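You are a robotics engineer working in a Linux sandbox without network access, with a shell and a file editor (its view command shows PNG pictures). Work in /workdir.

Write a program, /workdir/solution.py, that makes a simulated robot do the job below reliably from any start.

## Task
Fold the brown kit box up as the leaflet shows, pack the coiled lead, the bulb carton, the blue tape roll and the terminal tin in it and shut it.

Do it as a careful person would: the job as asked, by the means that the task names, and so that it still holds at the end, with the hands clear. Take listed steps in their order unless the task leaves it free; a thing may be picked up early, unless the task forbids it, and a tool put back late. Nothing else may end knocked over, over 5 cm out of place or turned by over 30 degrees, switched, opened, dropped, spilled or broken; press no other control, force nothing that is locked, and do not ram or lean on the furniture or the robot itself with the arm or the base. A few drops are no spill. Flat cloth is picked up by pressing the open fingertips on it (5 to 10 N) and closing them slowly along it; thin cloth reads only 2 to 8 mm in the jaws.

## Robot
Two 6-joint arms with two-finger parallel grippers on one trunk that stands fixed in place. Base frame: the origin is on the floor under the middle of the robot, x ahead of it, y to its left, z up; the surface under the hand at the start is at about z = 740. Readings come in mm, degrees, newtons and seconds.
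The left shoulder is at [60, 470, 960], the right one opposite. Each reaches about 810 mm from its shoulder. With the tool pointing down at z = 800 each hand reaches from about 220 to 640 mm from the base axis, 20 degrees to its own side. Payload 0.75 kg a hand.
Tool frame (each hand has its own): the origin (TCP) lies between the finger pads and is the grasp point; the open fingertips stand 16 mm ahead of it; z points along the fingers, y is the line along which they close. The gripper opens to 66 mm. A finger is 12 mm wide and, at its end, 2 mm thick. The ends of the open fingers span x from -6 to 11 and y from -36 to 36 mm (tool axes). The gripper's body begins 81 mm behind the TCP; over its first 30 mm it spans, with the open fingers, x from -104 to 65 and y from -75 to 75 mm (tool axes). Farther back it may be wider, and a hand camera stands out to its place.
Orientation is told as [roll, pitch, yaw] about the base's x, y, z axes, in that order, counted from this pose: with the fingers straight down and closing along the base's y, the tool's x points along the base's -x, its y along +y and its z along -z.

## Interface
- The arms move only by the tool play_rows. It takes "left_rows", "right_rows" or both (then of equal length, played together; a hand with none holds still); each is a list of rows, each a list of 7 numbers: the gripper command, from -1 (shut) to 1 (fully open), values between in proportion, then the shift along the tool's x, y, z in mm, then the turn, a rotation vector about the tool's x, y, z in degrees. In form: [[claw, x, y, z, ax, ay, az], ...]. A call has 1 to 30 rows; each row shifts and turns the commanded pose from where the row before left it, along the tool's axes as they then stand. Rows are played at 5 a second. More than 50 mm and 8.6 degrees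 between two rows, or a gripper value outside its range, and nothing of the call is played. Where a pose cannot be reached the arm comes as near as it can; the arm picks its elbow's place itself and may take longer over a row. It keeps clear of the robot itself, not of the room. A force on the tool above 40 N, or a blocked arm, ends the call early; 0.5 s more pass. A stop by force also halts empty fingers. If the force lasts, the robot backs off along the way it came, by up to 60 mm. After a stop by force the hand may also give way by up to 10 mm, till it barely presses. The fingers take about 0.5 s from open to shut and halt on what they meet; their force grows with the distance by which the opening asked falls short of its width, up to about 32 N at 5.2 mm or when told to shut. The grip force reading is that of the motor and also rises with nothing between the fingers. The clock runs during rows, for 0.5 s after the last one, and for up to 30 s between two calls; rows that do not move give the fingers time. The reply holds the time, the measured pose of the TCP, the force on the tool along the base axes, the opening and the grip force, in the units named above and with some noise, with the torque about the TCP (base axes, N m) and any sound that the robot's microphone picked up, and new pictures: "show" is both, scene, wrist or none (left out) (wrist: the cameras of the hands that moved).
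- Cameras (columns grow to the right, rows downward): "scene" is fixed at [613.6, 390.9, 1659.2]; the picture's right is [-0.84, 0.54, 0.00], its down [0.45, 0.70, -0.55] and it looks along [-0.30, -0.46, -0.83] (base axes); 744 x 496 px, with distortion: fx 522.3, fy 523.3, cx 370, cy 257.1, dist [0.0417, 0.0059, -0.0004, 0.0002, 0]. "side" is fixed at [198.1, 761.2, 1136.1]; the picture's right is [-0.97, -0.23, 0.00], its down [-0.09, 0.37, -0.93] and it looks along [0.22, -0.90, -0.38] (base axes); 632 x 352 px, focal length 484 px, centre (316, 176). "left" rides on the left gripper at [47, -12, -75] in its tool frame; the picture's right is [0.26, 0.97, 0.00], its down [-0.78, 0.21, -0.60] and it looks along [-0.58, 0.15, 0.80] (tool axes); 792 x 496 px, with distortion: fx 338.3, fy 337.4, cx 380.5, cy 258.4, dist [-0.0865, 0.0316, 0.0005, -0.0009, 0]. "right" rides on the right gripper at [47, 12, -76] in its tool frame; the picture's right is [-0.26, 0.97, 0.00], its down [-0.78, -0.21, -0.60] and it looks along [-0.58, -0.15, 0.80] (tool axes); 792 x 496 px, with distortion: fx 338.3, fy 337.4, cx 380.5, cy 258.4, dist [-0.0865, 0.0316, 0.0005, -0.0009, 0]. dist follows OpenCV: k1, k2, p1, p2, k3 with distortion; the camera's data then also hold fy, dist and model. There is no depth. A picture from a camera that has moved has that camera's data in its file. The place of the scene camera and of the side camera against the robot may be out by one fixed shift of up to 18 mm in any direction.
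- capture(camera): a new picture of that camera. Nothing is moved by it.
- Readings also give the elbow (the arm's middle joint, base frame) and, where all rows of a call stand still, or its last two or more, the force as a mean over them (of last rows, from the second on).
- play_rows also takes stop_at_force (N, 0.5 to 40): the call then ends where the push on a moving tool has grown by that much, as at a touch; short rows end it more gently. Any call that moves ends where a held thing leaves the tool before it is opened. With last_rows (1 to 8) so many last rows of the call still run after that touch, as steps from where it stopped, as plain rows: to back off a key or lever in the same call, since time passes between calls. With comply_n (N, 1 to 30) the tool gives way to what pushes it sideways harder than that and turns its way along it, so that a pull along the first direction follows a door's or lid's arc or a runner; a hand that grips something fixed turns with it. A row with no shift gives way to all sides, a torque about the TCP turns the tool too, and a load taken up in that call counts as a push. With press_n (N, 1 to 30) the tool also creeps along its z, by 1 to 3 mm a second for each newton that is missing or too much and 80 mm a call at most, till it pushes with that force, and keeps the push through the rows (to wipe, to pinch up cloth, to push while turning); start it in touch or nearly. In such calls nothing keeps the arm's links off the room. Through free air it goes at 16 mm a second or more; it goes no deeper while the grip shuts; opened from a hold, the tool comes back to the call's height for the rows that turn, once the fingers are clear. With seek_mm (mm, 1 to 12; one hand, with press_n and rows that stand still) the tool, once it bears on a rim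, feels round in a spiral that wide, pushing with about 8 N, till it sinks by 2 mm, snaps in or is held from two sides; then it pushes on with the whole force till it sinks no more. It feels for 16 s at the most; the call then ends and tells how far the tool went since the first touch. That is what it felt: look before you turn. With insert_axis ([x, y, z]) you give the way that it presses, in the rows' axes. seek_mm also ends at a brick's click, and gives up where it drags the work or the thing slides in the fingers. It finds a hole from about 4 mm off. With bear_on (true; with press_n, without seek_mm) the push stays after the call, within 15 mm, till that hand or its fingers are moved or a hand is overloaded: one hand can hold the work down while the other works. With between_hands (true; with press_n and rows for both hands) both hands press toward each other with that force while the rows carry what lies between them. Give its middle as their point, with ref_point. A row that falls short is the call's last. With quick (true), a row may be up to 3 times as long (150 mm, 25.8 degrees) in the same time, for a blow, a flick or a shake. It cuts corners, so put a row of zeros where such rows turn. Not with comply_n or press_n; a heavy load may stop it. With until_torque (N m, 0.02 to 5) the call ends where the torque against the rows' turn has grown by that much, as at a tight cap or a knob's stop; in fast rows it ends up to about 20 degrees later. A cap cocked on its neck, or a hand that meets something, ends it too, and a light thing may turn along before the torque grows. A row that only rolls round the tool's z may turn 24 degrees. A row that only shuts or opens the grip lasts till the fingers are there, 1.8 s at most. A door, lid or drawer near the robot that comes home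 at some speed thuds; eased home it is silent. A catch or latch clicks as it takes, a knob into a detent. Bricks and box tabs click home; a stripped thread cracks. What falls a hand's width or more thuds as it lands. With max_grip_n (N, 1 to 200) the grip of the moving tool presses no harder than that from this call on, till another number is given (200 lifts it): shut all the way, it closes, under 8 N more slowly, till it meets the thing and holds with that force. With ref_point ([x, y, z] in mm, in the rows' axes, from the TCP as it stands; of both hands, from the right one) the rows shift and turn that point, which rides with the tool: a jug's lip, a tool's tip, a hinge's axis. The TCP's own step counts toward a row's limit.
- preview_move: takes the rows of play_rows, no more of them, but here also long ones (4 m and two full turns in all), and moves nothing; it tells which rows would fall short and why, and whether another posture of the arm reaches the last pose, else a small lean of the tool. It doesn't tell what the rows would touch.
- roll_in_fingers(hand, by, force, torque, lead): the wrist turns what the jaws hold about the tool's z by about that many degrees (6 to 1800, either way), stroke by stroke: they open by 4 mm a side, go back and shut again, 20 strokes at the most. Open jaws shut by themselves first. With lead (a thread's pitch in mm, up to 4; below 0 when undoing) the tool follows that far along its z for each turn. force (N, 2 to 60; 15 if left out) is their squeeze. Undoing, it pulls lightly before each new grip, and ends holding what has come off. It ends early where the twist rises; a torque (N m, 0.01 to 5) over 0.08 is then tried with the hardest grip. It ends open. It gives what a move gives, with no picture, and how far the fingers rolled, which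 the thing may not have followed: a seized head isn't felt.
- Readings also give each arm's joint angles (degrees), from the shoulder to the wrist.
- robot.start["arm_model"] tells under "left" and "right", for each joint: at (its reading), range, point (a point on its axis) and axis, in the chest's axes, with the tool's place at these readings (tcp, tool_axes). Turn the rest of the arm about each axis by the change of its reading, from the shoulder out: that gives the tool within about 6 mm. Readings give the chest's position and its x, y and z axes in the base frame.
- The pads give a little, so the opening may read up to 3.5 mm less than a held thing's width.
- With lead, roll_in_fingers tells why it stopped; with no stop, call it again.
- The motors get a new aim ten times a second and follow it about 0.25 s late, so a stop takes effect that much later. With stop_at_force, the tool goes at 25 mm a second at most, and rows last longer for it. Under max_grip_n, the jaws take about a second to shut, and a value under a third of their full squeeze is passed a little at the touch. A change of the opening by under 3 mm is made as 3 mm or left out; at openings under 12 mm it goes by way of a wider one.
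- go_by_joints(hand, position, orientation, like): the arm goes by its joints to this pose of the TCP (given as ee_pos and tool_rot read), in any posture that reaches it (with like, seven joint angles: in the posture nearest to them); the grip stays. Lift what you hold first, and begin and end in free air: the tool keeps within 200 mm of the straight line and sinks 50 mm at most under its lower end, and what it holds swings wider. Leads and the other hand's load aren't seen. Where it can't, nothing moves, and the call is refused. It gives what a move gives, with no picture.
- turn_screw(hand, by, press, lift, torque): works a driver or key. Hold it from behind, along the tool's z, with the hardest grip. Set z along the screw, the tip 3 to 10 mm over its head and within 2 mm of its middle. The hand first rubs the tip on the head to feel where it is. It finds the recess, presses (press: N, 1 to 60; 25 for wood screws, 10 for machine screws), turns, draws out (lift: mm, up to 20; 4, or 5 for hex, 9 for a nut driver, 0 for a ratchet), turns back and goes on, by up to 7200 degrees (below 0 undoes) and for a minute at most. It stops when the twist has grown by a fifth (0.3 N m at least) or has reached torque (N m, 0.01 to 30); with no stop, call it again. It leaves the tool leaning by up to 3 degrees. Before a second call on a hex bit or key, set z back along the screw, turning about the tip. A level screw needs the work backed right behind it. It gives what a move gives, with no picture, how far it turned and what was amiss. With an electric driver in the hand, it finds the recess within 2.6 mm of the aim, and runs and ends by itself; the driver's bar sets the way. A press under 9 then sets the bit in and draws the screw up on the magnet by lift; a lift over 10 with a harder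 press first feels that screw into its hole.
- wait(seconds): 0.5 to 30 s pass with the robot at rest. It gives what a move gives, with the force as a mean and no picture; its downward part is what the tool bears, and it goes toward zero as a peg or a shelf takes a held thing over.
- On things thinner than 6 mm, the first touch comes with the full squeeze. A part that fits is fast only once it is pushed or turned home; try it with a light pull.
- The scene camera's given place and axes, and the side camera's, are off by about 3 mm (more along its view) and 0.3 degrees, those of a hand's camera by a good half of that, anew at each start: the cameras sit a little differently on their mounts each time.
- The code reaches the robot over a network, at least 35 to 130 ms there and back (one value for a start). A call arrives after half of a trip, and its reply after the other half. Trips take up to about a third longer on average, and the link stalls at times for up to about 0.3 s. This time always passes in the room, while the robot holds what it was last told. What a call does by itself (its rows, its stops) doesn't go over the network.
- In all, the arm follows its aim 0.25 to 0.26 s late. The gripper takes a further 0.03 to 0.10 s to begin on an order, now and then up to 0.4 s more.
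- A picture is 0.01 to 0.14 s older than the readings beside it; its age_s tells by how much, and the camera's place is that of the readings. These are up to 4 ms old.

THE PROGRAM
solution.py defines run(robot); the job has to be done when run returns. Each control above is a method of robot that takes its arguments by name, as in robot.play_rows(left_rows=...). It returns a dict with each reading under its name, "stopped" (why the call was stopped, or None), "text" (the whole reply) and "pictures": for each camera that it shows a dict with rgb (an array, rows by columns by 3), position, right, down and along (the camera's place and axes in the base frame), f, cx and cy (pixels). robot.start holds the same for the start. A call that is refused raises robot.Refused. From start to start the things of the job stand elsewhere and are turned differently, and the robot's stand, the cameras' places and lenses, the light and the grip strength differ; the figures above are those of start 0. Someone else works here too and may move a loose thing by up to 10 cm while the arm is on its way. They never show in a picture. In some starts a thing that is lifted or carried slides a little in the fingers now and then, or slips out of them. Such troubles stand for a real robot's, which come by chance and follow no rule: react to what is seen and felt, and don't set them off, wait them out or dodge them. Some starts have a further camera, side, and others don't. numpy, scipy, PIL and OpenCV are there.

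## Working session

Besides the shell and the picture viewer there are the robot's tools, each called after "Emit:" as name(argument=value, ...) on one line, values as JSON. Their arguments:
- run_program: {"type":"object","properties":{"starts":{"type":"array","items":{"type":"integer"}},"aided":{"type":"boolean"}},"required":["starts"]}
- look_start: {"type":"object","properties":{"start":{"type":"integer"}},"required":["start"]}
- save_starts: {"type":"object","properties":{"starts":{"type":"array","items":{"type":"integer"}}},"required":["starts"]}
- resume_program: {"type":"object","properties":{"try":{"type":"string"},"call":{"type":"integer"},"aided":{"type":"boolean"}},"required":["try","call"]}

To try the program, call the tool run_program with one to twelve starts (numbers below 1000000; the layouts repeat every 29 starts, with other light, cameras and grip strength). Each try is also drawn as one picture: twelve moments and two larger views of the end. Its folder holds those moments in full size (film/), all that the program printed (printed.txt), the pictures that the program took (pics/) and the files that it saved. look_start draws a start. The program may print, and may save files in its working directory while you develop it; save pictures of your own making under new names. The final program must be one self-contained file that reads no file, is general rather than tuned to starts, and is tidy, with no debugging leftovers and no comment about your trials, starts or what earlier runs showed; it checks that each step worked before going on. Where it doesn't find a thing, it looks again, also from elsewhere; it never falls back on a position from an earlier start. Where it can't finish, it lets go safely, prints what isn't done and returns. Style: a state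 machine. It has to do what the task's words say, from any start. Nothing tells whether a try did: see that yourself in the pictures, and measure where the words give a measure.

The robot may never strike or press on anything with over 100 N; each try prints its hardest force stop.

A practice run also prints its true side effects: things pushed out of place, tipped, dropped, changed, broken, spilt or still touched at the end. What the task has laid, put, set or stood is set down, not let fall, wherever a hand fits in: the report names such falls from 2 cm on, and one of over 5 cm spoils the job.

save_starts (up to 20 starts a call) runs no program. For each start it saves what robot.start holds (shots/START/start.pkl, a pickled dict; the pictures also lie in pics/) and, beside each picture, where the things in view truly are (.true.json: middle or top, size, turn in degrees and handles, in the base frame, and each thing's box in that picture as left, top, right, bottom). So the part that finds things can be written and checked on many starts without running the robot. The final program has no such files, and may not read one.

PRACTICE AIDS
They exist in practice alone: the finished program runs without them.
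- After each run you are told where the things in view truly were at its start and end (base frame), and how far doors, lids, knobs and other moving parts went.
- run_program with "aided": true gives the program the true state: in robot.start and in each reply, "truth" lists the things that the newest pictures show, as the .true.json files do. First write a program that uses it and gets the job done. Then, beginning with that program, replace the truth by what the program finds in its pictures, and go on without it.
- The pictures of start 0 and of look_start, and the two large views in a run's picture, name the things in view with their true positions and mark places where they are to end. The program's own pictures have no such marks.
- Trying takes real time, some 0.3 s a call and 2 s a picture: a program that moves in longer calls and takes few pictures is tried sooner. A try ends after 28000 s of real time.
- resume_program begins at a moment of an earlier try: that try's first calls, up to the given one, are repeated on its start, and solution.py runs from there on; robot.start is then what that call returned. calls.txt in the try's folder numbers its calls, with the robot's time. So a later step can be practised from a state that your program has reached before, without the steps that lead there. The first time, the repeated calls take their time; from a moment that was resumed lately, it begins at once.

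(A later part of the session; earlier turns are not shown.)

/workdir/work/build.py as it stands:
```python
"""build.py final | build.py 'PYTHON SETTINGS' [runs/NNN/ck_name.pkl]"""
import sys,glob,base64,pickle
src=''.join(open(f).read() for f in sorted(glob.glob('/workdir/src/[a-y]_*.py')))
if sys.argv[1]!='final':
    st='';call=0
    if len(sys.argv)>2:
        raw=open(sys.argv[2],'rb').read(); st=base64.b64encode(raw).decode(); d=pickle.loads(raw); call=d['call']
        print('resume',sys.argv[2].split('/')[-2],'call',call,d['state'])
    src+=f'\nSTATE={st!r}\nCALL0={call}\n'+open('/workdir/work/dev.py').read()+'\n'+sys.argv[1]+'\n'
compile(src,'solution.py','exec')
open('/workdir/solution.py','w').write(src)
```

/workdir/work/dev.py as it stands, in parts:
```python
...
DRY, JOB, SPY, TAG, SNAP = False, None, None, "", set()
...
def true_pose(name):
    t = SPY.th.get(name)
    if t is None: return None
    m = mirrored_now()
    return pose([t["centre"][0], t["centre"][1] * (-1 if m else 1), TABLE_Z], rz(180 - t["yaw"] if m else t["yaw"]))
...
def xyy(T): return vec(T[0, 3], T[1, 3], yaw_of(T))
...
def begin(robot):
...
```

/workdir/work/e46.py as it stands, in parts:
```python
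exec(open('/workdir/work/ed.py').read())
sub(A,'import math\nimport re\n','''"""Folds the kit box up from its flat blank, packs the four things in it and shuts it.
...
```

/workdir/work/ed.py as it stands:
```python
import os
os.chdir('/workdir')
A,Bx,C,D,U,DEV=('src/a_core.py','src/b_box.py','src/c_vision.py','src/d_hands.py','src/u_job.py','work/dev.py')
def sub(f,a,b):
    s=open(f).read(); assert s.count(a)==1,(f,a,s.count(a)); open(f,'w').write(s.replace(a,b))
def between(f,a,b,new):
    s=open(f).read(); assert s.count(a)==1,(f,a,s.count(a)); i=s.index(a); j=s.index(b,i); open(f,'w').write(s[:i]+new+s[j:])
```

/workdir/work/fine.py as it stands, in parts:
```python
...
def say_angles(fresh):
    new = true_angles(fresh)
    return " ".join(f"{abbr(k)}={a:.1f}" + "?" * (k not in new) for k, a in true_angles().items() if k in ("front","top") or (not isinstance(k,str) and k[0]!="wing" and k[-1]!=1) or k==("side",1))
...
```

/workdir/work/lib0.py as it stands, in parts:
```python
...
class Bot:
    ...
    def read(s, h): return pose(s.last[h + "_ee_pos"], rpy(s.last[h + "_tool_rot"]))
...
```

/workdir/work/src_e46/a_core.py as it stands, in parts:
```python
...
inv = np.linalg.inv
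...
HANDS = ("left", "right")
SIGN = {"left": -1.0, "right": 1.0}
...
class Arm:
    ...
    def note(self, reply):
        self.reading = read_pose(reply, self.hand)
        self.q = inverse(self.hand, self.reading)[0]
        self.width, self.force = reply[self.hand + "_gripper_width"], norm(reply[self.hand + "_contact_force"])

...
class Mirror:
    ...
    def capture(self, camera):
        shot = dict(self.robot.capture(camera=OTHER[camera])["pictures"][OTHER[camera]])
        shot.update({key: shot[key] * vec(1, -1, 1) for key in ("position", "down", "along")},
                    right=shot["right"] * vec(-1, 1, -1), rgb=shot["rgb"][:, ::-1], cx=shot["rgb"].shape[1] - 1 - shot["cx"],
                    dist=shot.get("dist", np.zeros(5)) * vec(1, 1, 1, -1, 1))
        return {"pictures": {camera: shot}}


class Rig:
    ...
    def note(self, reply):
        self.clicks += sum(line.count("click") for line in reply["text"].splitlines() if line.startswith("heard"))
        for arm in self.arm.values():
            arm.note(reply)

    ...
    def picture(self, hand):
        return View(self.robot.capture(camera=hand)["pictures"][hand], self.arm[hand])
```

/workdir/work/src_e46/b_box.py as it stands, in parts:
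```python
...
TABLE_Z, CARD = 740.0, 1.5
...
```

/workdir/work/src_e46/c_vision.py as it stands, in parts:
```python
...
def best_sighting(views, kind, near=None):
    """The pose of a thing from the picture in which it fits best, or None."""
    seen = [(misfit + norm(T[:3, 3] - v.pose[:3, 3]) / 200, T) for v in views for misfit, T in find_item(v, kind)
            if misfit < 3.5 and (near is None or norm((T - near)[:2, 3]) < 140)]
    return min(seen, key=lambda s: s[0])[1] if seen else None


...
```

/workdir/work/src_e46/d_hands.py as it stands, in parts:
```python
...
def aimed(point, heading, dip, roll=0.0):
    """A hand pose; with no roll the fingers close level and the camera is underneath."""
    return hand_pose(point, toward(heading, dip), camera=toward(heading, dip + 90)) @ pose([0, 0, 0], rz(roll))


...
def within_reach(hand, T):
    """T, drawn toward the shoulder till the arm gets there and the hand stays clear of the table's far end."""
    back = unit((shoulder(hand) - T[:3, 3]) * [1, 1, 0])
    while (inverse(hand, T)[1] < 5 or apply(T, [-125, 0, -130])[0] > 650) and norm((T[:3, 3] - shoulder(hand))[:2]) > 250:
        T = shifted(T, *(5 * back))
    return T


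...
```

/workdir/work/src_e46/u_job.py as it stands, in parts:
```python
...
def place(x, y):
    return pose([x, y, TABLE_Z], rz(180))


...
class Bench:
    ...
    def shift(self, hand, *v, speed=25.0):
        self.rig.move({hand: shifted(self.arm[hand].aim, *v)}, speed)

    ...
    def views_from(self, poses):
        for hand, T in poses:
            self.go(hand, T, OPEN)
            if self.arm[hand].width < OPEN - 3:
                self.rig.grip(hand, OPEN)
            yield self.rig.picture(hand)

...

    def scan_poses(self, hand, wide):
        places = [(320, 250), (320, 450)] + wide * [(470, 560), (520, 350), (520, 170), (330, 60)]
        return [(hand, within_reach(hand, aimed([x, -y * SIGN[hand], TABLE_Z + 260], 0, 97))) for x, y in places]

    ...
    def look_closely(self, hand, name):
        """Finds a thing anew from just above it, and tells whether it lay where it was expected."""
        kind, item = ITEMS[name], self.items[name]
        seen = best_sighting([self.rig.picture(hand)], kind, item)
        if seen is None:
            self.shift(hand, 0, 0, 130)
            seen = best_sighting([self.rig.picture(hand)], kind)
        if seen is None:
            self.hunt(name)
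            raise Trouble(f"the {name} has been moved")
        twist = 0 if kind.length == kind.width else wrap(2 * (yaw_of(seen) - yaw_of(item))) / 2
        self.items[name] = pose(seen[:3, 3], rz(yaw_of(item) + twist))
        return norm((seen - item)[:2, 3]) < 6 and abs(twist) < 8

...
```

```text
truly, parts that move: brown kit box right back ear turns from 90 (shut) to 0 (open) degrees: 0 at the start, 0 to 0.3 on the way, 0.3 at the end; brown kit box right front ear turns from 90 (shut) to 0 (open) degrees: -0 at the start, -0 to -0 on the way, -0 at the end; brown kit box right lid wing turns from 90 (shut) to 0 (open) degrees: 0 at the start, 0 to 0.1 on the way, 0.1 at the end; brown kit box back wall turns from 90 (shut) to 0 (open) degrees: -0 at the start, -0 to 0.8 on the way, 0 at the end; brown kit box inner wall turns from 90 (shut) to 0 (open) degrees: -0 at the start, -0 to 4.1 on the way, 1.2 at the end; brown kit box right side turns from 90 (shut) to 0 (open) degrees: -0 at the start, -6.4 to -0 on the way, -1.4 at the end; brown kit box wall top turns from 90 (shut) to 0 (open) degrees: -0 at the start, -0.2 to 26.8 on the way, 16.9 at the end; brown kit box front wall turns from 90 (shut) to 0 (open) degrees: -0 at the start, -0 to 66.4 on the way, 30.7 at the end
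get hold of the blank: stopped in row 14 (left hand): the force on the tool passed its limit at 41 N (the readings are from after the stop); the commanded pose is now the measured one
get hold of the blank: the box isn't to be seen
get hold of the blank: the box isn't to be seen
get hold of the blank: the box isn't to be seen
get hold of the blank: the box isn't to be seen
Not done: get hold of the blank; raise the far side; raise the near side; stand the sides up; fold the front ears in; fold the back ears in; roll the front wall in; raise the far wing; raise the near wing; raise the flap; stand the wings up; pack the coiled lead; pack the bulb carton; pack the blue tape roll; pack the terminal tin; lift the lid; shut the box

start 124: the program ran to its end; ended at 1277 s after 614 calls; force stops 0; side effects: none; picture: runs/072_start124/film.png
truly, at the start (base frame, mm): brown kit box middle [402.0, -36.0, 741.0], turned 166.0 degrees; coiled lead middle [288.0, 217.0, 750.0], turned 61.0 degrees; brown kit box inside top [402.0, -37.0, 742.0], turned 166.0 degrees; bulb carton middle [420.0, 303.0, 754.0], turned 98.0 degrees; blue tape roll middle [636.0, 148.0, 749.0], turned 147.0 degrees; terminal tin middle [367.0, -503.0, 750.0], turned -155.0 degrees; brown kit box back wall middle [374.0, -144.0, 741.0], turned to -0.0 degrees (shut 90.0, open 0.0); brown kit box right back ear middle [266.0, -116.0, 741.0], turned to 0.0 degrees (shut 90.0, open 0.0); brown kit box right side middle [293.0, -8.0, 741.0], turned to 0.0 degrees (shut 90.0, open 0.0); brown kit box lid middle [348.0, -248.0, 741.0], turned to 0.0 degrees (shut 90.0, open 0.0); brown kit box right front ear middle [322.0, 101.0, 741.0], turned to -0.0 degrees (shut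 90.0, open 0.0); brown kit box right lid wing middle [247.0, -226.0, 741.0], turned to 0.0 degrees (shut 90.0, open 0.0); brown kit box left back ear middle [483.0, -172.0, 741.0], turned to 0.0 degrees (shut 90.0, open 0.0); brown kit box wall top middle [438.0, 101.0, 741.0], turned to -0.0 degrees (shut 90.0, open 0.0); brown kit box front wall middle [430.0, 73.0, 741.0], turned to -0.0 degrees (shut 90.0, open 0.0); brown kit box inner wall middle [445.0, 129.0, 741.0], turned to -0.0 degrees (shut 90.0, open 0.0)
truly, at the end (base frame, mm): brown kit box middle [377.0, 8.0, 741.0], turned -180.0 degrees; brown kit box inside top [377.0, 7.0, 742.0], turned -180.0 degrees; bulb carton middle [338.0, 38.0, 756.0], turned 91.0 degrees; blue tape roll middle [407.0, -25.0, 752.0], turned 88.0 degrees; terminal tin middle [346.0, -34.0, 753.0], turned 120.0 degrees; brown kit box wall top middle [377.0, 91.0, 794.0], turned to 84.9 degrees (shut 90.0, open 0.0); brown kit box front wall middle [377.0, 94.0, 768.0], turned to 89.5 degrees (shut 90.0, open 0.0); brown kit box lid flap middle [377.0, 84.0, 771.0], turned to 87.2 degrees (shut 90.0, open 0.0); brown kit box right front ear middle [320.0, 91.0, 768.0], turned to 89.6 degrees (shut 90.0, open 0.0); brown kit box inner wall middle [377.0, 88.0, 768.0], turned to 94.3 degrees (shut 90.0, open 0.0); brown kit box lid middle [377.0, 2.0, 793.0], turned to 92.6 degrees (shut 90.0, open 0.0); brown kit box back wall middle [378.0, -78.0, 768.0], turned to 87.7 degrees (shut 90.0, open 0.0); brown kit box right lid wing middle [295.0, 5.0, 773.0], turned to 88.6 degrees (shut 90.0, open 0.0); brown kit box right side middle [291.0, 8.0, 768.0], turned to 89.3 degrees (shut 90.0, open 0.0); brown kit box left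 lid wing middle [459.0, 6.0, 773.0], turned to 91.3 degrees (shut 90.0, open 0.0); brown kit box left side middle [464.0, 9.0, 768.0], turned to 90.0 degrees (shut 90.0, open 0.0)
truly, parts that move: brown kit box back wall turns from 90 (shut) to 0 (open) degrees: -0 at the start, -1 to 89.1 on the way, 87.7 at the end; brown kit box right back ear turns from 90 (shut) to 0 (open) degrees: 0 at the start, -27.7 to 144.2 on the way, 89.5 at the end; brown kit box right side turns from 90 (shut) to 0 (open) degrees: 0 at the start, -8.3 to 147.6 on the way, 89.3 at the end; brown kit box lid turns from 90 (shut) to 0 (open) degrees: 0 at the start, -3 to 92.6 on the way, 92.6 at the end; brown kit box right front ear turns from 90 (shut) to 0 (open) degrees: -0 at the start, -27.7 to 136.4 on the way, 89.6 at the end; brown kit box right lid wing turns from 90 (shut) to 0 (open) degrees: 0 at the start, 0 to 149.6 on the way, 88.6 at the end; brown kit box left back ear turns from 90 (shut) to 0 (open) degrees: 0 at the start, -46.3 to 148 on the way, 89.5 at the end; brown kit box wall top turns from 90 (shut) to 0 (open) degrees: -0 at the start, -0.1 to 99.1 on the way, 84.9 at the end

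start 125: the program ran to its end; ended at 1270 s after 589 calls; force stops 0; side effects: none; picture: runs/072_start125/film.png
truly, at the start (base frame, mm): brown kit box middle [467.0, -98.0, 741.0], turned 177.0 degrees; coiled lead middle [320.0, 284.0, 750.0], turned -162.0 degrees; brown kit box inside top [467.0, -100.0, 742.0], turned 177.0 degrees; bulb carton middle [655.0, 202.0, 754.0], turned -172.0 degrees; blue tape roll middle [424.0, 294.0, 749.0], turned 99.0 degrees; terminal tin middle [449.0, -506.0, 750.0], turned -154.0 degrees; brown kit box right front ear middle [361.0, 20.0, 741.0], turned to -0.0 degrees (shut 90.0, open 0.0); brown kit box inner wall middle [477.0, 71.0, 741.0], turned to -0.0 degrees (shut 90.0, open 0.0); brown kit box wall top middle [475.0, 43.0, 741.0], turned to -0.0 degrees (shut 90.0, open 0.0); brown kit box front wall middle [473.0, 14.0, 741.0], turned to -0.0 degrees (shut 90.0, open 0.0); brown kit box right side middle [355.0, -92.0, 741.0], turned to -0.0 degrees (shut 90.0, open 0.0); brown kit box right back ear middle [348.0, -203.0, 741.0], turned to 0.0 degrees (shut 90.0, open 0.0); brown kit box left front ear middle [586.0, 7.0, 741.0], turned to -0.0 degrees (shut 90.0, open 0.0); brown kit box back wall middle [461.0, -210.0, 741.0], turned to -0.0 degrees (shut 90.0, open 0.0); brown kit box right lid wing middle [352.0, -315.0, 741.0], turned to 0.0 degrees (shut 90.0, open 0.0); brown kit box left side middle [579.0, -105.0, 741.0], turned to -0.0 degrees (shut 90.0, open 0.0)
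truly, at the end (base frame, mm): brown kit box middle [380.0, 9.0, 741.0], turned -179.0 degrees; coiled lead middle [410.0, 40.0, 753.0], turned 145.0 degrees; brown kit box inside top [380.0, 7.0, 742.0], turned -179.0 degrees; bulb carton middle [339.0, 39.0, 756.0], turned 92.0 degrees; blue tape roll middle [412.0, -21.0, 752.0], turned -144.0 degrees; terminal tin middle [350.0, -32.0, 753.0], turned 122.0 degrees; brown kit box wall top middle [378.0, 92.0, 794.0], turned to 86.5 degrees (shut 90.0, open 0.0); brown kit box front wall middle [378.0, 94.0, 768.0], turned to 89.5 degrees (shut 90.0, open 0.0); brown kit box lid flap middle [378.0, 85.0, 771.0], turned to 85.9 degrees (shut 90.0, open 0.0); brown kit box right front ear middle [322.0, 90.0, 767.0], turned to 89.6 degrees (shut 90.0, open 0.0); brown kit box inner wall middle [378.0, 89.0, 768.0], turned to 94.0 degrees (shut 90.0, open 0.0); brown kit box left front ear middle [435.0, 93.0, 767.0], turned to 89.6 degrees (shut 90.0, open 0.0); brown kit box lid middle [380.0, 2.0, 793.0], turned to 92.6 degrees (shut 90.0, open 0.0); brown kit box back wall middle [382.0, -78.0, 768.0], turned to 87.7 degrees (shut 90.0, open 0.0); brown kit box right back ear middle [325.0, -76.0, 767.0], turned to 89.5 degrees (shut 90.0, open 0.0); brown kit box right lid wing middle [299.0, 4.0, 773.0], turned to 92.5 degrees (shut 90.0, open 0.0)
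truly, parts that move: brown kit box right front ear turns from 90 (shut) to 0 (open) degrees: -0 at the start, -43.5 to 140.3 on the way, 89.6 at the end; brown kit box inner wall turns from 90 (shut) to 0 (open) degrees: -0 at the start, -3.6 to 107.2 on the way, 94 at the end; brown kit box wall top turns from 90 (shut) to 0 (open) degrees: -0 at the start, -0.4 to 98.2 on the way, 86.5 at the end; brown kit box front wall turns from 90 (shut) to 0 (open) degrees: -0 at the start, -0.5 to 90.5 on the way, 89.5 at the end; brown kit box right side turns from 90 (shut) to 0 (open) degrees: -0 at the start, -7 to 151.7 on the way, 90.9 at the end; brown kit box right back ear turns from 90 (shut) to 0 (open) degrees: 0 at the start, -43.4 to 142.6 on the way, 89.5 at the end; brown kit box left front ear turns from 90 (shut) to 0 (open) degrees: -0 at the start, -32.7 to 142.9 on the way, 89.6 at the end; brown kit box back wall turns from 90 (shut) to 0 (open) degrees: -0 at the start, -0.6 to 88.3 on the way, 87.7 at the end

start 126: the program ran to its end; ended at 1296 s after 605 calls; force stops 0; side effects: none; picture: runs/072_start126/film.png
truly, at the start (base frame, mm): brown kit box middle [428.0, -60.0, 741.0], turned 176.0 degrees; coiled lead middle [399.0, 213.0, 750.0], turned -58.0 degrees; brown kit box inside top [427.0, -62.0, 742.0], turned 176.0 degrees; bulb carton middle [580.0, 147.0, 754.0], turned -100.0 degrees; blue tape roll middle [526.0, 322.0, 749.0], turned -30.0 degrees; terminal tin middle [455.0, -482.0, 750.0], turned -160.0 degrees; brown kit box back wall middle [419.0, -172.0, 741.0], turned to -0.0 degrees (shut 90.0, open 0.0); brown kit box right back ear middle [307.0, -163.0, 741.0], turned to 0.0 degrees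 (shut 90.0, open 0.0); brown kit box lid middle [411.0, -279.0, 741.0], turned to 0.0 degrees (shut 90.0, open 0.0); brown kit box right lid wing middle [308.0, -275.0, 741.0], turned to 0.0 degrees (shut 90.0, open 0.0); brown kit box right side middle [315.0, -52.0, 741.0], turned to -0.0 degrees (shut 90.0, open 0.0); brown kit box left back ear middle [531.0, -180.0, 741.0], turned to 0.0 degrees (shut 90.0, open 0.0); brown kit box right front ear middle [324.0, 60.0, 741.0], turned to -0.0 degrees (shut 90.0, open 0.0); brown kit box left lid wing middle [513.0, -291.0, 741.0], turned to 0.0 degrees (shut 90.0, open 0.0); brown kit box inner wall middle [441.0, 109.0, 741.0], turned to -0.0 degrees (shut 90.0, open 0.0); brown kit box lid flap middle [403.0, -382.0, 741.0], turned to 0.0 degrees (shut 90.0, open 0.0)
truly, at the end (base frame, mm): brown kit box middle [387.0, 4.0, 741.0], turned -180.0 degrees; coiled lead middle [416.0, 30.0, 753.0], turned -111.0 degrees; brown kit box inside top [387.0, 2.0, 742.0], turned -180.0 degrees; bulb carton middle [347.0, 33.0, 756.0], turned -90.0 degrees; blue tape roll middle [417.0, -28.0, 752.0], turned 75.0 degrees; terminal tin middle [354.0, -36.0, 753.0], turned 111.0 degrees; brown kit box wall top middle [387.0, 87.0, 794.0], turned to 87.4 degrees (shut 90.0, open 0.0); brown kit box lid flap middle [387.0, 80.0, 772.0], turned to 86.2 degrees (shut 90.0, open 0.0); brown kit box front wall middle [387.0, 89.0, 768.0], turned to 89.5 degrees (shut 90.0, open 0.0); brown kit box right front ear middle [330.0, 86.0, 768.0], turned to 89.6 degrees (shut 90.0, open 0.0); brown kit box inner wall middle [387.0, 84.0, 768.0], turned to 93.1 degrees (shut 90.0, open 0.0); brown kit box left front ear middle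 [444.0, 87.0, 767.0], turned to 89.6 degrees (shut 90.0, open 0.0); brown kit box lid middle [387.0, -3.0, 794.0], turned to 92.3 degrees (shut 90.0, open 0.0); brown kit box back wall middle [387.0, -83.0, 768.0], turned to 87.7 degrees (shut 90.0, open 0.0); brown kit box right back ear middle [329.0, -79.0, 768.0], turned to 89.5 degrees (shut 90.0, open 0.0); brown kit box right lid wing middle [305.0, 1.0, 773.0], turned to 90.9 degrees (shut 90.0, open 0.0)
truly, parts that move: brown kit box back wall turns from 90 (shut) to 0 (open) degrees: -0 at the start, -0.4 to 88.7 on the way, 87.7 at the end; brown kit box right back ear turns from 90 (shut) to 0 (open) degrees: 0 at the start, -27.7 to 140.9 on the way, 89.5 at the end; brown kit box lid turns from 90 (shut) to 0 (open) degrees: 0 at the start, -1.6 to 92.3 on the way, 92.3 at the end; brown kit box right lid wing turns from 90 (shut) to 0 (open) degrees: 0 at the start, 0 to 153.2 on the way, 90.9 at the end; brown kit box right side turns from 90 (shut) to 0 (open) degrees: -0 at the start, -11.4 to 147.6 on the way, 89.3 at the end; brown kit box left back ear turns from 90 (shut) to 0 (open) degrees: 0 at the start, -66.7 to 147.5 on the way, 89.5 at the end; brown kit box right front ear turns from 90 (shut) to 0 (open) degrees: -0 at the start, -27.7 to 140.3 on the way, 89.6 at the end; brown kit box left lid wing turns from 90 (shut) to 0 (open) degrees: 0 at the start, 0 to 156.7 on the way, 92 at the end

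start 127: the program ran to its end; ended at 1280 s after 610 calls; force stops 0; side effects: none; picture: runs/072_start127/film.png
truly, at the start (base frame, mm): brown kit box middle [391.0, 40.0, 741.0], turned -174.0 degrees; coiled lead middle [418.0, 363.0, 750.0], turned -22.0 degrees; brown kit box inside top [391.0, 39.0, 742.0], turned -174.0 degrees; bulb carton middle [340.0, 286.0, 754.0], turned -111.0 degrees; blue tape roll middle [592.0, 234.0, 749.0], turned 169.0 degrees; terminal tin middle [502.0, -399.0, 750.0], turned -176.0 degrees; brown kit box back wall middle [402.0, -71.0, 741.0], turned to -0.0 degrees (shut 90.0, open 0.0); brown kit box right back ear middle [290.0, -82.0, 741.0], turned to 0.0 degrees (shut 90.0, open 0.0); brown kit box right side middle [279.0, 29.0, 741.0], turned to -0.0 degrees (shut 90.0, open 0.0); brown kit box lid middle [413.0, -178.0, 741.0], turned to 0.0 degrees (shut 90.0, open 0.0); brown kit box right lid wing middle [311.0, -192.0, 741.0], turned to 0.0 degrees (shut 90.0, open 0.0); brown kit box left back ear middle [514.0, -59.0, 741.0], turned to 0.0 degrees (shut 90.0, open 0.0); brown kit box left side middle [503.0, 51.0, 741.0], turned to -0.0 degrees (shut 90.0, open 0.0); brown kit box inner wall middle [374.0, 209.0, 741.0], turned to -0.0 degrees (shut 90.0, open 0.0); brown kit box wall top middle [376.0, 181.0, 741.0], turned to -0.0 degrees (shut 90.0, open 0.0); brown kit box front wall middle [379.0, 152.0, 741.0], turned to -0.0 degrees (shut 90.0, open 0.0)
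truly, at the end (base frame, mm): brown kit box middle [382.0, -6.0, 741.0], turned -179.0 degrees; coiled lead middle [413.0, 26.0, 753.0], turned -88.0 degrees; brown kit box inside top [382.0, -8.0, 742.0], turned -179.0 degrees; bulb carton middle [342.0, 29.0, 756.0], turned -89.0 degrees; blue tape roll middle [413.0, -38.0, 752.0], turned 105.0 degrees; terminal tin middle [351.0, -45.0, 753.0], turned 85.0 degrees; brown kit box wall top middle [382.0, 77.0, 794.0], turned to 83.7 degrees (shut 90.0, open 0.0); brown kit box front wall middle [382.0, 80.0, 768.0], turned to 89.5 degrees (shut 90.0, open 0.0); brown kit box inner wall middle [382.0, 73.0, 769.0], turned to 95.5 degrees (shut 90.0, open 0.0); brown kit box right front ear middle [325.0, 76.0, 767.0], turned to 89.6 degrees (shut 90.0, open 0.0); brown kit box lid flap middle [382.0, 69.0, 767.0], turned to 86.0 degrees (shut 90.0, open 0.0); brown kit box left front ear middle [438.0, 77.0, 767.0], turned to 89.6 degrees (shut 90.0, open 0.0); brown kit box back wall middle [383.0, -93.0, 768.0], turned to 87.7 degrees (shut 90.0, open 0.0); brown kit box right back ear middle [326.0, -90.0, 767.0], turned to 89.5 degrees (shut 90.0, open 0.0); brown kit box lid middle [382.0, -13.0, 791.0], turned to 93.8 degrees (shut 90.0, open 0.0); brown kit box left back ear middle [440.0, -89.0, 767.0], turned to 89.5 degrees (shut 90.0, open 0.0)
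truly, parts that move: brown kit box back wall turns from 90 (shut) to 0 (open) degrees: -0 at the start, -0.2 to 90.4 on the way, 87.7 at the end; brown kit box right back ear turns from 90 (shut) to 0 (open) degrees: 0 at the start, -28.8 to 146.5 on the way, 89.5 at the end; brown kit box right side turns from 90 (shut) to 0 (open) degrees: -0 at the start, -12.4 to 148.4 on the way, 90.8 at the end; brown kit box lid turns from 90 (shut) to 0 (open) degrees: 0 at the start, -1.1 to 93.8 on the way, 93.8 at the end; brown kit box right lid wing turns from 90 (shut) to 0 (open) degrees: 0 at the start, 0 to 151.8 on the way, 89.8 at the end; brown kit box left back ear turns from 90 (shut) to 0 (open) degrees: 0 at the start, -70.6 to 148 on the way, 89.5 at the end; brown kit box left side turns from 90 (shut) to 0 (open) degrees: -0 at the start, -0 to 159.6 on the way, 91.4 at the end; brown kit box inner wall turns from 90 (shut) to 0 (open) degrees: -0 at the start, -1.4 to 111.1 on the way, 95.5 at the end
make room: stopped in row 7 (left hand): the held thing left the tool; the commanded pose is now the measured one
```

```bash
cd /workdir/runs; python3 - <<'EOF'
import cv2,numpy as np,glob
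ims=[]
for d in ('072_start122','072_start124'):
    fs=sorted(glob.glob(d+'/pics/*_left.png'))
    im=cv2.resize(cv2.imread(fs[-3]),(475,298)); cv2.putText(im,fs[-3][9:],(5,20),0,0.5,(0,255,255),1); ims.append(im)
fs=sorted(glob.glob('072_start123/pics/*_left.png'))
im=cv2.resize(cv2.imread(fs[-1]),(475,298)); ims.append(im)
row2=[cv2.resize(cv2.imread(f),(475,298)) for f in sorted(glob.glob('072_start123/film/*'))[7:9]]
fs=sorted(glob.glob('072_start121/pics/*_left.png'))
cv2.imwrite('/tmp/m.png',np.vstack([np.hstack(ims),np.hstack(row2+[cv2.resize(cv2.imread(fs[-2]),(475,298))])]))
print(sorted(glob.glob('072_start123/film/*')))
EOF
sed -n '118,140p' 072_start123/calls.txt | tr '\n' ';'
```

```text
['072_start123/film/00_0s.png', '072_start123/film/01_28s.png', '072_start123/film/02_47s.png', '072_start123/film/03_67s.png', '072_start123/film/04_91s.png', '072_start123/film/05_111s.png', '072_start123/film/06_127s.png', '072_start123/film/07_153s.png', '072_start123/film/08_187s.png', '072_start123/film/09_227s.png', '072_start123/film/10_269s.png', '072_start123/film/11_314s.png']
118 237.3 s capture;119 239.9 s play_rows;120 240.0 s capture;121 241.6 s play_rows;122 241.7 s capture;123 245.4 s play_rows;124 246.6 s play_rows;125 249.2 s play_rows;126 249.3 s capture;127 251.9 s play_rows;128 252.0 s capture;129 254.7 s play_rows;130 254.7 s capture;131 257.0 s play_rows;132 257.1 s capture;133 259.8 s play_rows;134 259.9 s capture;135 261.5 s play_rows;136 261.6 s capture;137 265.2 s play_rows;138 266.4 s play_rows;139 269.0 s play_rows;140 269.1 s capture;
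```

View /tmp/m.png

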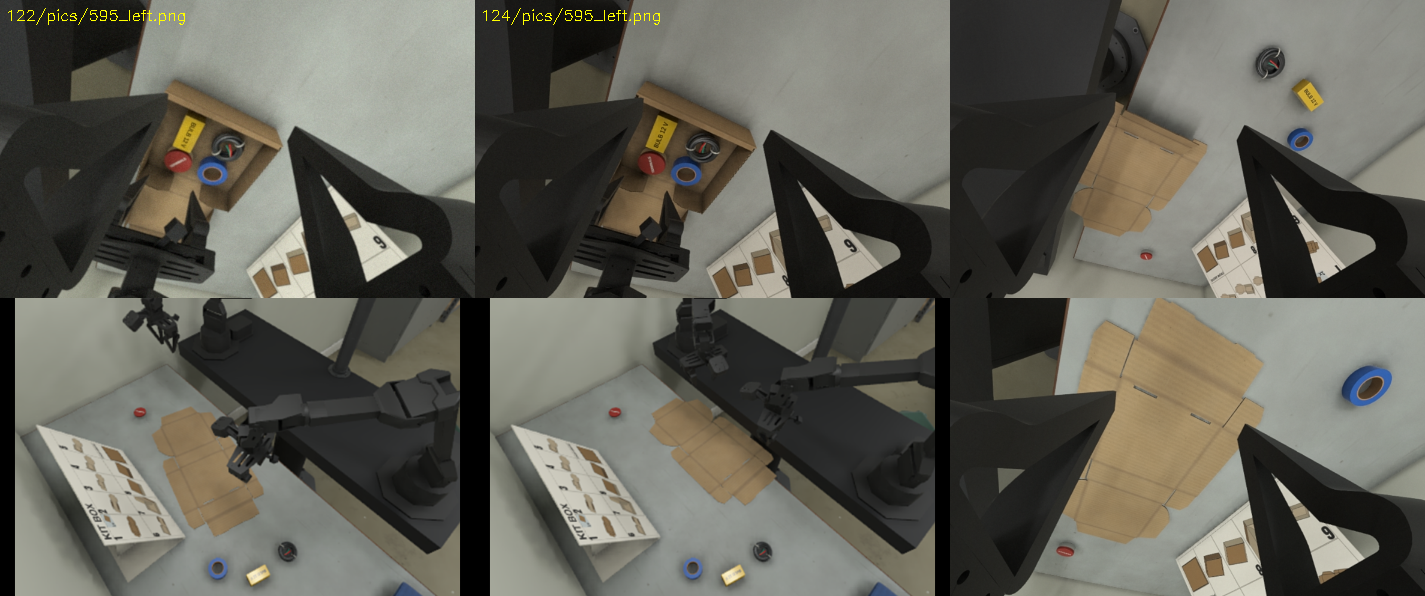

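```bash
cd /workdir; cat > work/e47.py <<'EOF'
exec(open('/workdir/work/ed.py').read())
sub(U,'''            self.shift(hand, 0, 0, 130)
            seen = best_sighting([self.rig.picture(hand)], kind)
''','''            seen = best_sighting(self.views_from([(hand, self.overhead(hand, *item[:2, 3]))]), kind)
''')
sub(U,'''    def scan_poses(self, hand, wide):
''','''    def overhead(self, hand, x, y):
        """A pose from which a hand looks down on the table round this place."""
        return within_reach(hand, aimed([x, y, TABLE_Z + 260], 0, 97))

    def scan_poses(self, hand, wide):
''')
sub(U,'''[(hand, within_reach(hand, aimed([x, -y * SIGN[hand], TABLE_Z + 260], 0, 97))) for x, y in places]''','''[(hand, self.overhead(hand, x, -y * SIGN[hand])) for x, y in places]''')
EOF
python3 work/e47.py; python3 work/build.py 'STOP="fold the back ears in"; SNAP={"crease_front","fold_ear"}'
```

```text
(no output)
```

Emit:
run_program(starts=[116,121,123], aided=true)

```text
start 116: the program ran to its end; ended at 534 s after 267 calls; force stops 0; side effects: none; picture: runs/073_start116/film.png
truly, at the start (base frame, mm): brown kit box middle [415.0, -107.0, 741.0], turned 154.0 degrees; coiled lead middle [426.0, 163.0, 750.0], turned -48.0 degrees; brown kit box inside top [415.0, -108.0, 742.0], turned 154.0 degrees; bulb carton middle [394.0, 294.0, 754.0], turned -151.0 degrees; blue tape roll middle [532.0, 172.0, 749.0], turned 97.0 degrees; terminal tin middle [427.0, -490.0, 750.0], turned -125.0 degrees; brown kit box right front ear middle [363.0, 43.0, 741.0], turned to -0.0 degrees (shut 90.0, open 0.0); brown kit box inner wall middle [489.0, 46.0, 741.0], turned to -0.0 degrees (shut 90.0, open 0.0); brown kit box wall top middle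 [476.0, 20.0, 741.0], turned to -0.0 degrees (shut 90.0, open 0.0); brown kit box right back ear middle [266.0, -159.0, 741.0], turned to 0.0 degrees (shut 90.0, open 0.0); brown kit box right side middle [314.0, -58.0, 741.0], turned to 0.0 degrees (shut 90.0, open 0.0); brown kit box front wall middle [464.0, -6.0, 741.0], turned to -0.0 degrees (shut 90.0, open 0.0); brown kit box back wall middle [367.0, -208.0, 741.0], turned to -0.0 degrees (shut 90.0, open 0.0); brown kit box right lid wing middle [226.0, -264.0, 741.0], turned to 0.0 degrees (shut 90.0, open 0.0); brown kit box lid middle [320.0, -305.0, 741.0], turned to -0.0 degrees (shut 90.0, open 0.0); brown kit box left back ear middle [468.0, -256.0, 741.0], turned to 0.0 degrees (shut 90.0, open 0.0)
truly, at the end (base frame, mm): brown kit box middle [382.0, 3.0, 741.0], turned -178.0 degrees; coiled lead middle [417.0, 399.0, 750.0], turned -19.0 degrees; brown kit box inside top [382.0, 1.0, 742.0], turned -178.0 degrees; bulb carton middle [490.0, 341.0, 754.0], turned -134.0 degrees; blue tape roll middle [585.0, 329.0, 749.0], turned 115.0 degrees; terminal tin middle [427.0, -490.0, 750.0], turned -125.0 degrees; brown kit box right front ear middle [321.0, 88.0, 769.0], turned to 82.1 degrees (shut 90.0, open 0.0); brown kit box right back ear middle [289.0, -110.0, 767.0], turned to -18.8 degrees (shut 90.0, open 0.0); brown kit box inner wall middle [376.0, 172.0, 749.0], turned to -0.9 degrees (shut 90.0, open 0.0); brown kit box left front ear middle [437.0, 91.0, 768.0], turned to 82.1 degrees (shut 90.0, open 0.0); brown kit box wall top middle [377.0, 144.0, 742.0], turned to 14.7 degrees (shut 90.0, open 0.0); brown kit box front wall middle [378.0, 115.0, 741.0], turned to 0.0 degrees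 (shut 90.0, open 0.0); brown kit box back wall middle [386.0, -109.0, 741.0], turned to 0.0 degrees (shut 90.0, open 0.0); brown kit box lid middle [389.0, -217.0, 741.0], turned to -0.0 degrees (shut 90.0, open 0.0); brown kit box left back ear middle [484.0, -103.0, 767.0], turned to -22.3 degrees (shut 90.0, open 0.0); brown kit box right lid wing middle [287.0, -223.0, 741.0], turned to 0.1 degrees (shut 90.0, open 0.0)
truly, parts that move: brown kit box right front ear turns from 90 (shut) to 0 (open) degrees: -0 at the start, -38.5 to 140.8 on the way, 82.1 at the end; brown kit box inner wall turns from 90 (shut) to 0 (open) degrees: -0 at the start, -3.8 to 1.8 on the way, -0.9 at the end; brown kit box wall top turns from 90 (shut) to 0 (open) degrees: -0 at the start, -0.4 to 57.2 on the way, 14.7 at the end; brown kit box right back ear turns from 90 (shut) to 0 (open) degrees: 0 at the start, -38.4 to 0.1 on the way, -18.8 at the end; brown kit box right side turns from 90 (shut) to 0 (open) degrees: 0 at the start, -10.4 to 150.5 on the way, 87.4 at the end; brown kit box front wall turns from 90 (shut) to 0 (open) degrees: -0 at the start, -0.5 to 7 on the way, 0 at the end; brown kit box back wall turns from 90 (shut) to 0 (open) degrees: -0 at the start, -0.1 to 4.8 on the way, 0 at the end; brown kit box right lid wing turns from 90 (shut) to 0 (open) degrees: 0 at the start, 0 to 0.1 on the way, 0.1 at the end

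start 121: the program ran to its end; ended at 526 s after 283 calls; force stops 0; side effects: none; picture: runs/073_start121/film.png
truly, at the start (base frame, mm): brown kit box middle [413.0, 9.0, 741.0], turned 179.0 degrees; coiled lead middle [277.0, 240.0, 750.0], turned 178.0 degrees; brown kit box inside top [413.0, 8.0, 742.0], turned 179.0 degrees; bulb carton middle [526.0, 295.0, 754.0], turned -119.0 degrees; blue tape roll middle [603.0, 184.0, 749.0], turned 116.0 degrees; terminal tin middle [328.0, -432.0, 750.0], turned 172.0 degrees; brown kit box inner wall middle [416.0, 179.0, 741.0], turned to -0.0 degrees (shut 90.0, open 0.0); brown kit box wall top middle [415.0, 150.0, 741.0], turned to -0.0 degrees (shut 90.0, open 0.0); brown kit box front wall middle [415.0, 121.0, 741.0], turned to -0.0 degrees (shut 90.0, open 0.0); brown kit box right front ear middle [302.0, 123.0, 741.0], turned to -0.0 degrees (shut 90.0, open 0.0); brown kit box left front ear middle [527.0, 119.0, 741.0], turned to -0.0 degrees (shut 90.0, open 0.0); brown kit box right back ear middle [299.0, -100.0, 741.0], turned to 0.0 degrees (shut 90.0, open 0.0); brown kit box right side middle [300.0, 11.0, 741.0], turned to -0.0 degrees (shut 90.0, open 0.0); brown kit box back wall middle [411.0, -103.0, 741.0], turned to -0.0 degrees (shut 90.0, open 0.0); brown kit box right lid wing middle [307.0, -212.0, 741.0], turned to 0.0 degrees (shut 90.0, open 0.0); brown kit box lid middle [409.0, -210.0, 741.0], turned to 0.0 degrees (shut 90.0, open 0.0)
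truly, at the end (base frame, mm): brown kit box middle [392.0, -1.0, 741.0], turned 178.0 degrees; coiled lead middle [349.0, 409.0, 750.0], turned -146.0 degrees; brown kit box inside top [392.0, -2.0, 742.0], turned 178.0 degrees; bulb carton middle [470.0, 349.0, 754.0], turned -114.0 degrees; blue tape roll middle [604.0, 367.0, 749.0], turned 132.0 degrees; terminal tin middle [328.0, -432.0, 750.0], turned 172.0 degrees; brown kit box right front ear middle [336.0, 88.0, 770.0], turned to 81.7 degrees (shut 90.0, open 0.0); brown kit box right back ear middle [296.0, -109.0, 767.0], turned to -9.7 degrees (shut 90.0, open 0.0); brown kit box inner wall middle [398.0, 168.0, 749.0], turned to -1.1 degrees (shut 90.0, open 0.0); brown kit box wall top middle [397.0, 140.0, 742.0], turned to 15.0 degrees (shut 90.0, open 0.0); brown kit box left front ear middle [454.0, 84.0, 769.0], turned to 81.7 degrees (shut 90.0, open 0.0); brown kit box back wall middle [389.0, -113.0, 741.0], turned to 0.0 degrees (shut 90.0, open 0.0); brown kit box front wall middle [396.0, 111.0, 741.0], turned to -0.0 degrees (shut 90.0, open 0.0); brown kit box lid middle [385.0, -220.0, 741.0], turned to -0.0 degrees (shut 90.0, open 0.0); brown kit box left back ear middle [491.0, -112.0, 766.0], turned to -30.2 degrees (shut 90.0, open 0.0); brown kit box right lid wing middle [282.0, -221.0, 741.0], turned to 0.1 degrees (shut 90.0, open 0.0)
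truly, parts that move: brown kit box inner wall turns from 90 (shut) to 0 (open) degrees: -0 at the start, -3.6 to 8.4 on the way, -1.1 at the end; brown kit box wall top turns from 90 (shut) to 0 (open) degrees: -0 at the start, -0.1 to 53.3 on the way, 15 at the end; brown kit box front wall turns from 90 (shut) to 0 (open) degrees: -0 at the start, -1.3 to 4.7 on the way, -0 at the end; brown kit box right front ear turns from 90 (shut) to 0 (open) degrees: -0 at the start, -22.9 to 140.3 on the way, 81.7 at the end; brown kit box left front ear turns from 90 (shut) to 0 (open) degrees: -0 at the start, -63.2 to 140.1 on the way, 81.7 at the end; brown kit box right back ear turns from 90 (shut) to 0 (open) degrees: 0 at the start, -22.8 to 0.3 on the way, -9.7 at the end; brown kit box right side turns from 90 (shut) to 0 (open) degrees: -0 at the start, -6 to 145.6 on the way, 85.5 at the end; brown kit box back wall turns from 90 (shut) to 0 (open) degrees: -0 at the start, -0.1 to 4.7 on the way, 0 at the end

start 123: the program ran to its end; ended at 496 s after 247 calls; force stops 0; side effects: none; picture: runs/073_start123/film.png
truly, at the start (base frame, mm): brown kit box middle [467.0, -9.0, 741.0], turned 166.0 degrees; coiled lead middle [319.0, 206.0, 750.0], turned -110.0 degrees; brown kit box inside top [467.0, -10.0, 742.0], turned 166.0 degrees; bulb carton middle [545.0, 248.0, 754.0], turned -24.0 degrees; blue tape roll middle [642.0, 240.0, 749.0], turned 16.0 degrees; terminal tin middle [501.0, -426.0, 750.0], turned -54.0 degrees; brown kit box right back ear middle [331.0, -90.0, 741.0], turned to 0.0 degrees (shut 90.0, open 0.0); brown kit box right front ear middle [384.0, 127.0, 741.0], turned to -0.0 degrees (shut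 90.0, open 0.0); brown kit box right lid wing middle [314.0, -201.0, 741.0], turned to 0.0 degrees (shut 90.0, open 0.0); brown kit box back wall middle [440.0, -117.0, 741.0], turned to -0.0 degrees (shut 90.0, open 0.0); brown kit box inner wall middle [507.0, 156.0, 741.0], turned to -0.0 degrees (shut 90.0, open 0.0); brown kit box right side middle [358.0, 18.0, 741.0], turned to -0.0 degrees (shut 90.0, open 0.0); brown kit box wall top middle [501.0, 128.0, 741.0], turned to -0.0 degrees (shut 90.0, open 0.0); brown kit box front wall middle [494.0, 100.0, 741.0], turned to -0.0 degrees (shut 90.0, open 0.0); brown kit box lid middle [415.0, -222.0, 741.0], turned to 0.0 degrees (shut 90.0, open 0.0); brown kit box left back ear middle [550.0, -144.0, 741.0], turned to 0.0 degrees (shut 90.0, open 0.0)
truly, at the end (base frame, mm): brown kit box middle [388.0, 6.0, 741.0], turned 179.0 degrees; coiled lead middle [461.0, 340.0, 750.0], turned -81.0 degrees; brown kit box inside top [388.0, 4.0, 742.0], turned 179.0 degrees; bulb carton middle [570.0, 330.0, 754.0], turned -15.0 degrees; blue tape roll middle [642.0, 240.0, 749.0], turned 16.0 degrees; terminal tin middle [501.0, -426.0, 750.0], turned -54.0 degrees; brown kit box right front ear middle [331.0, 94.0, 769.0], turned to 81.6 degrees (shut 90.0, open 0.0); brown kit box right back ear middle [292.0, -103.0, 767.0], turned to -13.1 degrees (shut 90.0, open 0.0); brown kit box inner wall middle [391.0, 174.0, 749.0], turned to -0.7 degrees (shut 90.0, open 0.0); brown kit box wall top middle [391.0, 147.0, 742.0], turned to 15.1 degrees (shut 90.0, open 0.0); brown kit box left front ear middle [448.0, 91.0, 768.0], turned to 82.3 degrees (shut 90.0, open 0.0); brown kit box front wall middle [390.0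, 118.0, 741.0], turned to 0.0 degrees (shut 90.0, open 0.0); brown kit box back wall middle [386.0, -106.0, 741.0], turned to 0.0 degrees (shut 90.0, open 0.0); brown kit box lid middle [383.0, -214.0, 741.0], turned to -0.0 degrees (shut 90.0, open 0.0); brown kit box right lid wing middle [280.0, -215.0, 741.0], turned to 0.1 degrees (shut 90.0, open 0.0); brown kit box left back ear middle [490.0, -102.0, 767.0], turned to -37.3 degrees (shut 90.0, open 0.0)
truly, parts that move: brown kit box right back ear turns from 90 (shut) to 0 (open) degrees: 0 at the start, -28.2 to 0.1 on the way, -13.1 at the end; brown kit box right front ear turns from 90 (shut) to 0 (open) degrees: -0 at the start, -28.2 to 140 on the way, 81.6 at the end; brown kit box right lid wing turns from 90 (shut) to 0 (open) degrees: 0 at the start, 0 to 0.1 on the way, 0.1 at the end; brown kit box back wall turns from 90 (shut) to 0 (open) degrees: -0 at the start, -0.5 to 4.5 on the way, 0 at the end; brown kit box inner wall turns from 90 (shut) to 0 (open) degrees: -0 at the start, -3.7 to 2.8 on the way, -0.7 at the end; brown kit box right side turns from 90 (shut) to 0 (open) degrees: -0 at the start, -6.3 to 148.6 on the way, 87.7 at the end; brown kit box wall top turns from 90 (shut) to 0 (open) degrees: -0 at the start, -0.4 to 57.9 on the way, 15.1 at the end; brown kit box front wall turns from 90 (shut) to 0 (open) degrees: -0 at the start, -0.7 to 4.4 on the way, 0 at the end
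```

```bash
cd /workdir; for d in runs/073_*; do echo $d; grep -v "settle\|views_from\|release_all" $d/trace.txt | awk '/^ *true/{printf " %s",$0; next} {printf "\n%s",$0}' | grep "crease_front.catch\|crease_front |\|crease_front.crank\|TROUBLE" | sed 's/  */ /g; s/crease_front//' | cut -c1-210; grep "^\[0[789]\|look" $d/dev.txt | grep -A1 "^\[0[89]" | cut -c1-170; done; python3 - <<'EOF'
for d,a,b in (('072_start123',84,116),('072_start116',196,262)):
    L=open(f'/workdir/runs/{d}/calls.txt').read().split('\n')
    print(d,' '.join(l.split()[0]+':'+l.split()[1]+l.split()[3][0] for l in L[a:b]))
EOF
```

```text
runs/073_start116
 126 .catch.go | F [ -21.4 -196. 34.4] m[-1.4 2.6 4.4] w53.8 true [ 9.7 1.1 -0.4] tilt 23 
 129 .catch | F [ -22.8 -135.7 29.9] m[-2.8 0.8 -0.1] w53.8 true [ 8.7 1.1 -0.4] tilt 22 
 132 .catch.pinch.grip | F [ -18.4 -135.1 31.1] m[1.6 1.5 1.1] w2.9 true [5.7 0.1 0.6] tilt 15 Sn=-10 front=6 top=22
 134  | F [ -26.9 -135.5 7. ] m[-1.9 3.3 5.4] w3.5 | B [107.5 51.4 20.9] m[ 1.4 1.4 -2.1] w0.0 true [ 1.7 1. -0.4] tilt 0 front=7 top=57
 139 .crank | F [ -23.7 -137. 3.7] m[1.3 1.9 2.2] w1.6 true [ 5.7 3.1 -0.4] tilt 0 top=48
[08 @172 333s] stand the sides up
   look 175: moved [-2.5 -1.9  0.4] err [-2.5 -1.9 -0.6] ['135/0.004'] | Sf=47 Sn=47 top=48
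--
[09 @208 419s] fold the front ears in
   look 267: moved [-1.3 -2.5  0.8] err [-2.8 -1.1 -0.3] ['332/0.007'] | Sf=88 Sn=87 EfF=82 EnF=82 EfB=-22 EnB=-19 top=15
runs/073_start121
 132 .catch.go | F [ -21.4 -195.2 32.7] m[-1.4 3.4 2.4] w53.7 true [ 3.9 -0.4 -0.3] tilt 21 Sn=-3
 136 .catch | F [ -23.4 -137.7 29.6] m[-3.4 -1.1 -0.7] w53.7 true [ 2.9 -0.3 -0.3] tilt 19 Sn=-3
 141 .catch.pinch.grip | F [ -18.4 -137.1 30.1] m[ 1.5 -0.5 -0.2] w2.2 true [ 2. 2.7 -1.3] tilt 15 Sn=-6 front=5 top=17 inner=8
 143  | F [ -27. -137.5 3.1] m[-2. 1.3 1.5] w1.9 | B [106.5 51.3 22. ] m[ 0.5 1.3 -1. ] w0.0 true [-3.1 1.9 -2.3] tilt 0 top=53 inner=6
 148 .crank | F [ -25.8 -136.6 2.5] m[-0.8 2.3 1. ] w1.9 true [-3. 2.9 -1.3] tilt 0 top=48
[08 @183 325s] stand the sides up
   look 186: moved [-2.8  1.8  0.5] err [ 0.2 -1.2  0.5] ['137/0.005'] | Sf=47 Sn=46 top=48
--
[09 @229 417s] fold the front ears in
   look 283: moved [-1.8 -0.5  0.4] err [ 0.  -0.7  0.4] ['340/0.008'] | Sf=86 Sn=86 EfF=82 EnF=82 EfB=-30 EnB=-10 top=15
runs/073_start123
 107 .catch.go | F [ -21.6 -197.4 32.6] m[-1.6 1.2 2.2] w54.0 true [ 9.2 -1.2 0.1] tilt 23 
 111 .catch | F [ -21.4 -136.9 29.6] m[-1.4 -0.3 -0.8] w54.0 true [ 8.2 -1.2 0.1] tilt 22 
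 113 .catch.pinch.grip | F [ -21.8 -136.3 29.1] m[-1.8 0.2 -1.3] w2.2 true [ 4.2 -1.1 0.1] tilt 14 Sn=-6 front=4 top=26 inner=3
 115  | F [ -27.6 -137.7 4.9] m[-2.6 1.1 3.2] w2.2 | B [99.9 52.8 21.9] m[-0.4 2.6 -1.1] w0.0 true [ 0.2 -2.1 0.1] tilt 0 front=4 top=57
 120 .crank | F [ -25.6 -137. 2.8] m[-0.6 1.9 1.3] w1.8 true [ 5.3 -0.1 -0.9] tilt 0 top=48
[08 @151 296s] stand the sides up
   look 154: moved [-2.3 -1.6  0.6] err [-2.4 -1.6 -0.4] ['131/0.005'] | Sf=47 Sn=46 top=49
--
[09 @191 384s] fold the front ears in
   look 247: moved [-2.4 -1.6  0.2] err [-2.1  0.2 -0. ] ['352/0.007'] | Sf=88 Sn=88 EfF=82 EnF=82 EfB=-37 EnB=-13 top=15
072_start123 85:169.3p 86:176.1p 87:177.9p 88:179.3p 89:180.5p 90:181.9p 91:184.3p 92:184.4c 93:187.2p 94:187.3c 95:191.2p 96:192.0p 97:194.0p 98:194.8p 99:195.6p 100:201.5p 101:202.3p 102:205.3p 103:206.1p 104:208.3p 105:211.3p 106:214.5p 107:217.8p 108:219.0p 109:225.0p 110:227.0p 111:230.8p 112:230.9c 113:232.2p 114:232.2c 115:234.9p 116:235.0c
072_start116 197:390.9p 198:395.4p 199:396.2p 200:397.0p 201:407.7w 202:411.7p 203:413.1p 204:414.4p 205:417.2p 206:417.3c 207:420.6p 208:420.7c 209:427.6p 210:428.5p 211:429.7p 212:431.2p 213:434.2p 214:436.4p 215:437.9p 216:443.5w 217:444.9p 218:446.1p 219:449.6p 220:450.6p 221:451.4p 222:452.2p 223:454.1p 224:457.3p 225:460.5p 226:461.9p 227:463.4p 228:465.4p 229:466.8p 230:468.8p 231:471.5p 232:471.6c 233:474.4p 234:474.6c 235:478.6p 236:479.4p 237:480.7p 238:482.1p 239:485.1p 240:487.4p 241:488.8p 242:499.4w 243:501.0p 244:502.3p 245:505.7p 246:507.5p 247:514.2p 248:515.0p 249:517.8p 250:519.3p 251:520.7p 252:522.7p 253:524.1p 254:526.2p 255:528.8p 256:528.9c 257:531.8p 258:531.9c 259:536.0p 260:536.8p 261:537.6p 262:538.9p
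```

```bash
cd /workdir; cat > /tmp/set.py <<'EOF'
def run(robot):
    job, state = begin(robot)
    job.rig.note(robot.start)
    SPY.n = 0; SPY.th = {}
    for c in ("left", "right", "scene"):
        cv2.imwrite(c + ".jpg", job.rig.robot.capture(camera=c)["pictures"][c]["rgb"][:, :, ::-1])
    T = true_pose("brown kit box")
    print("box", xyy(T), SPY.th["brown kit box"].get("tilt"), say_angles(0))
    for h in HANDS:
        a = job.arm[h]; print(h, (inv(T) @ a.at)[:3, 3], (inv(T) @ a.at)[:3, 2] * 10, a.width, a.force)
EOF
python3 work/build.py "$(cat /tmp/set.py)" runs/073_start123/ck_05.pkl
```

```text
resume 073_start123 call 99 get hold of the blank
```

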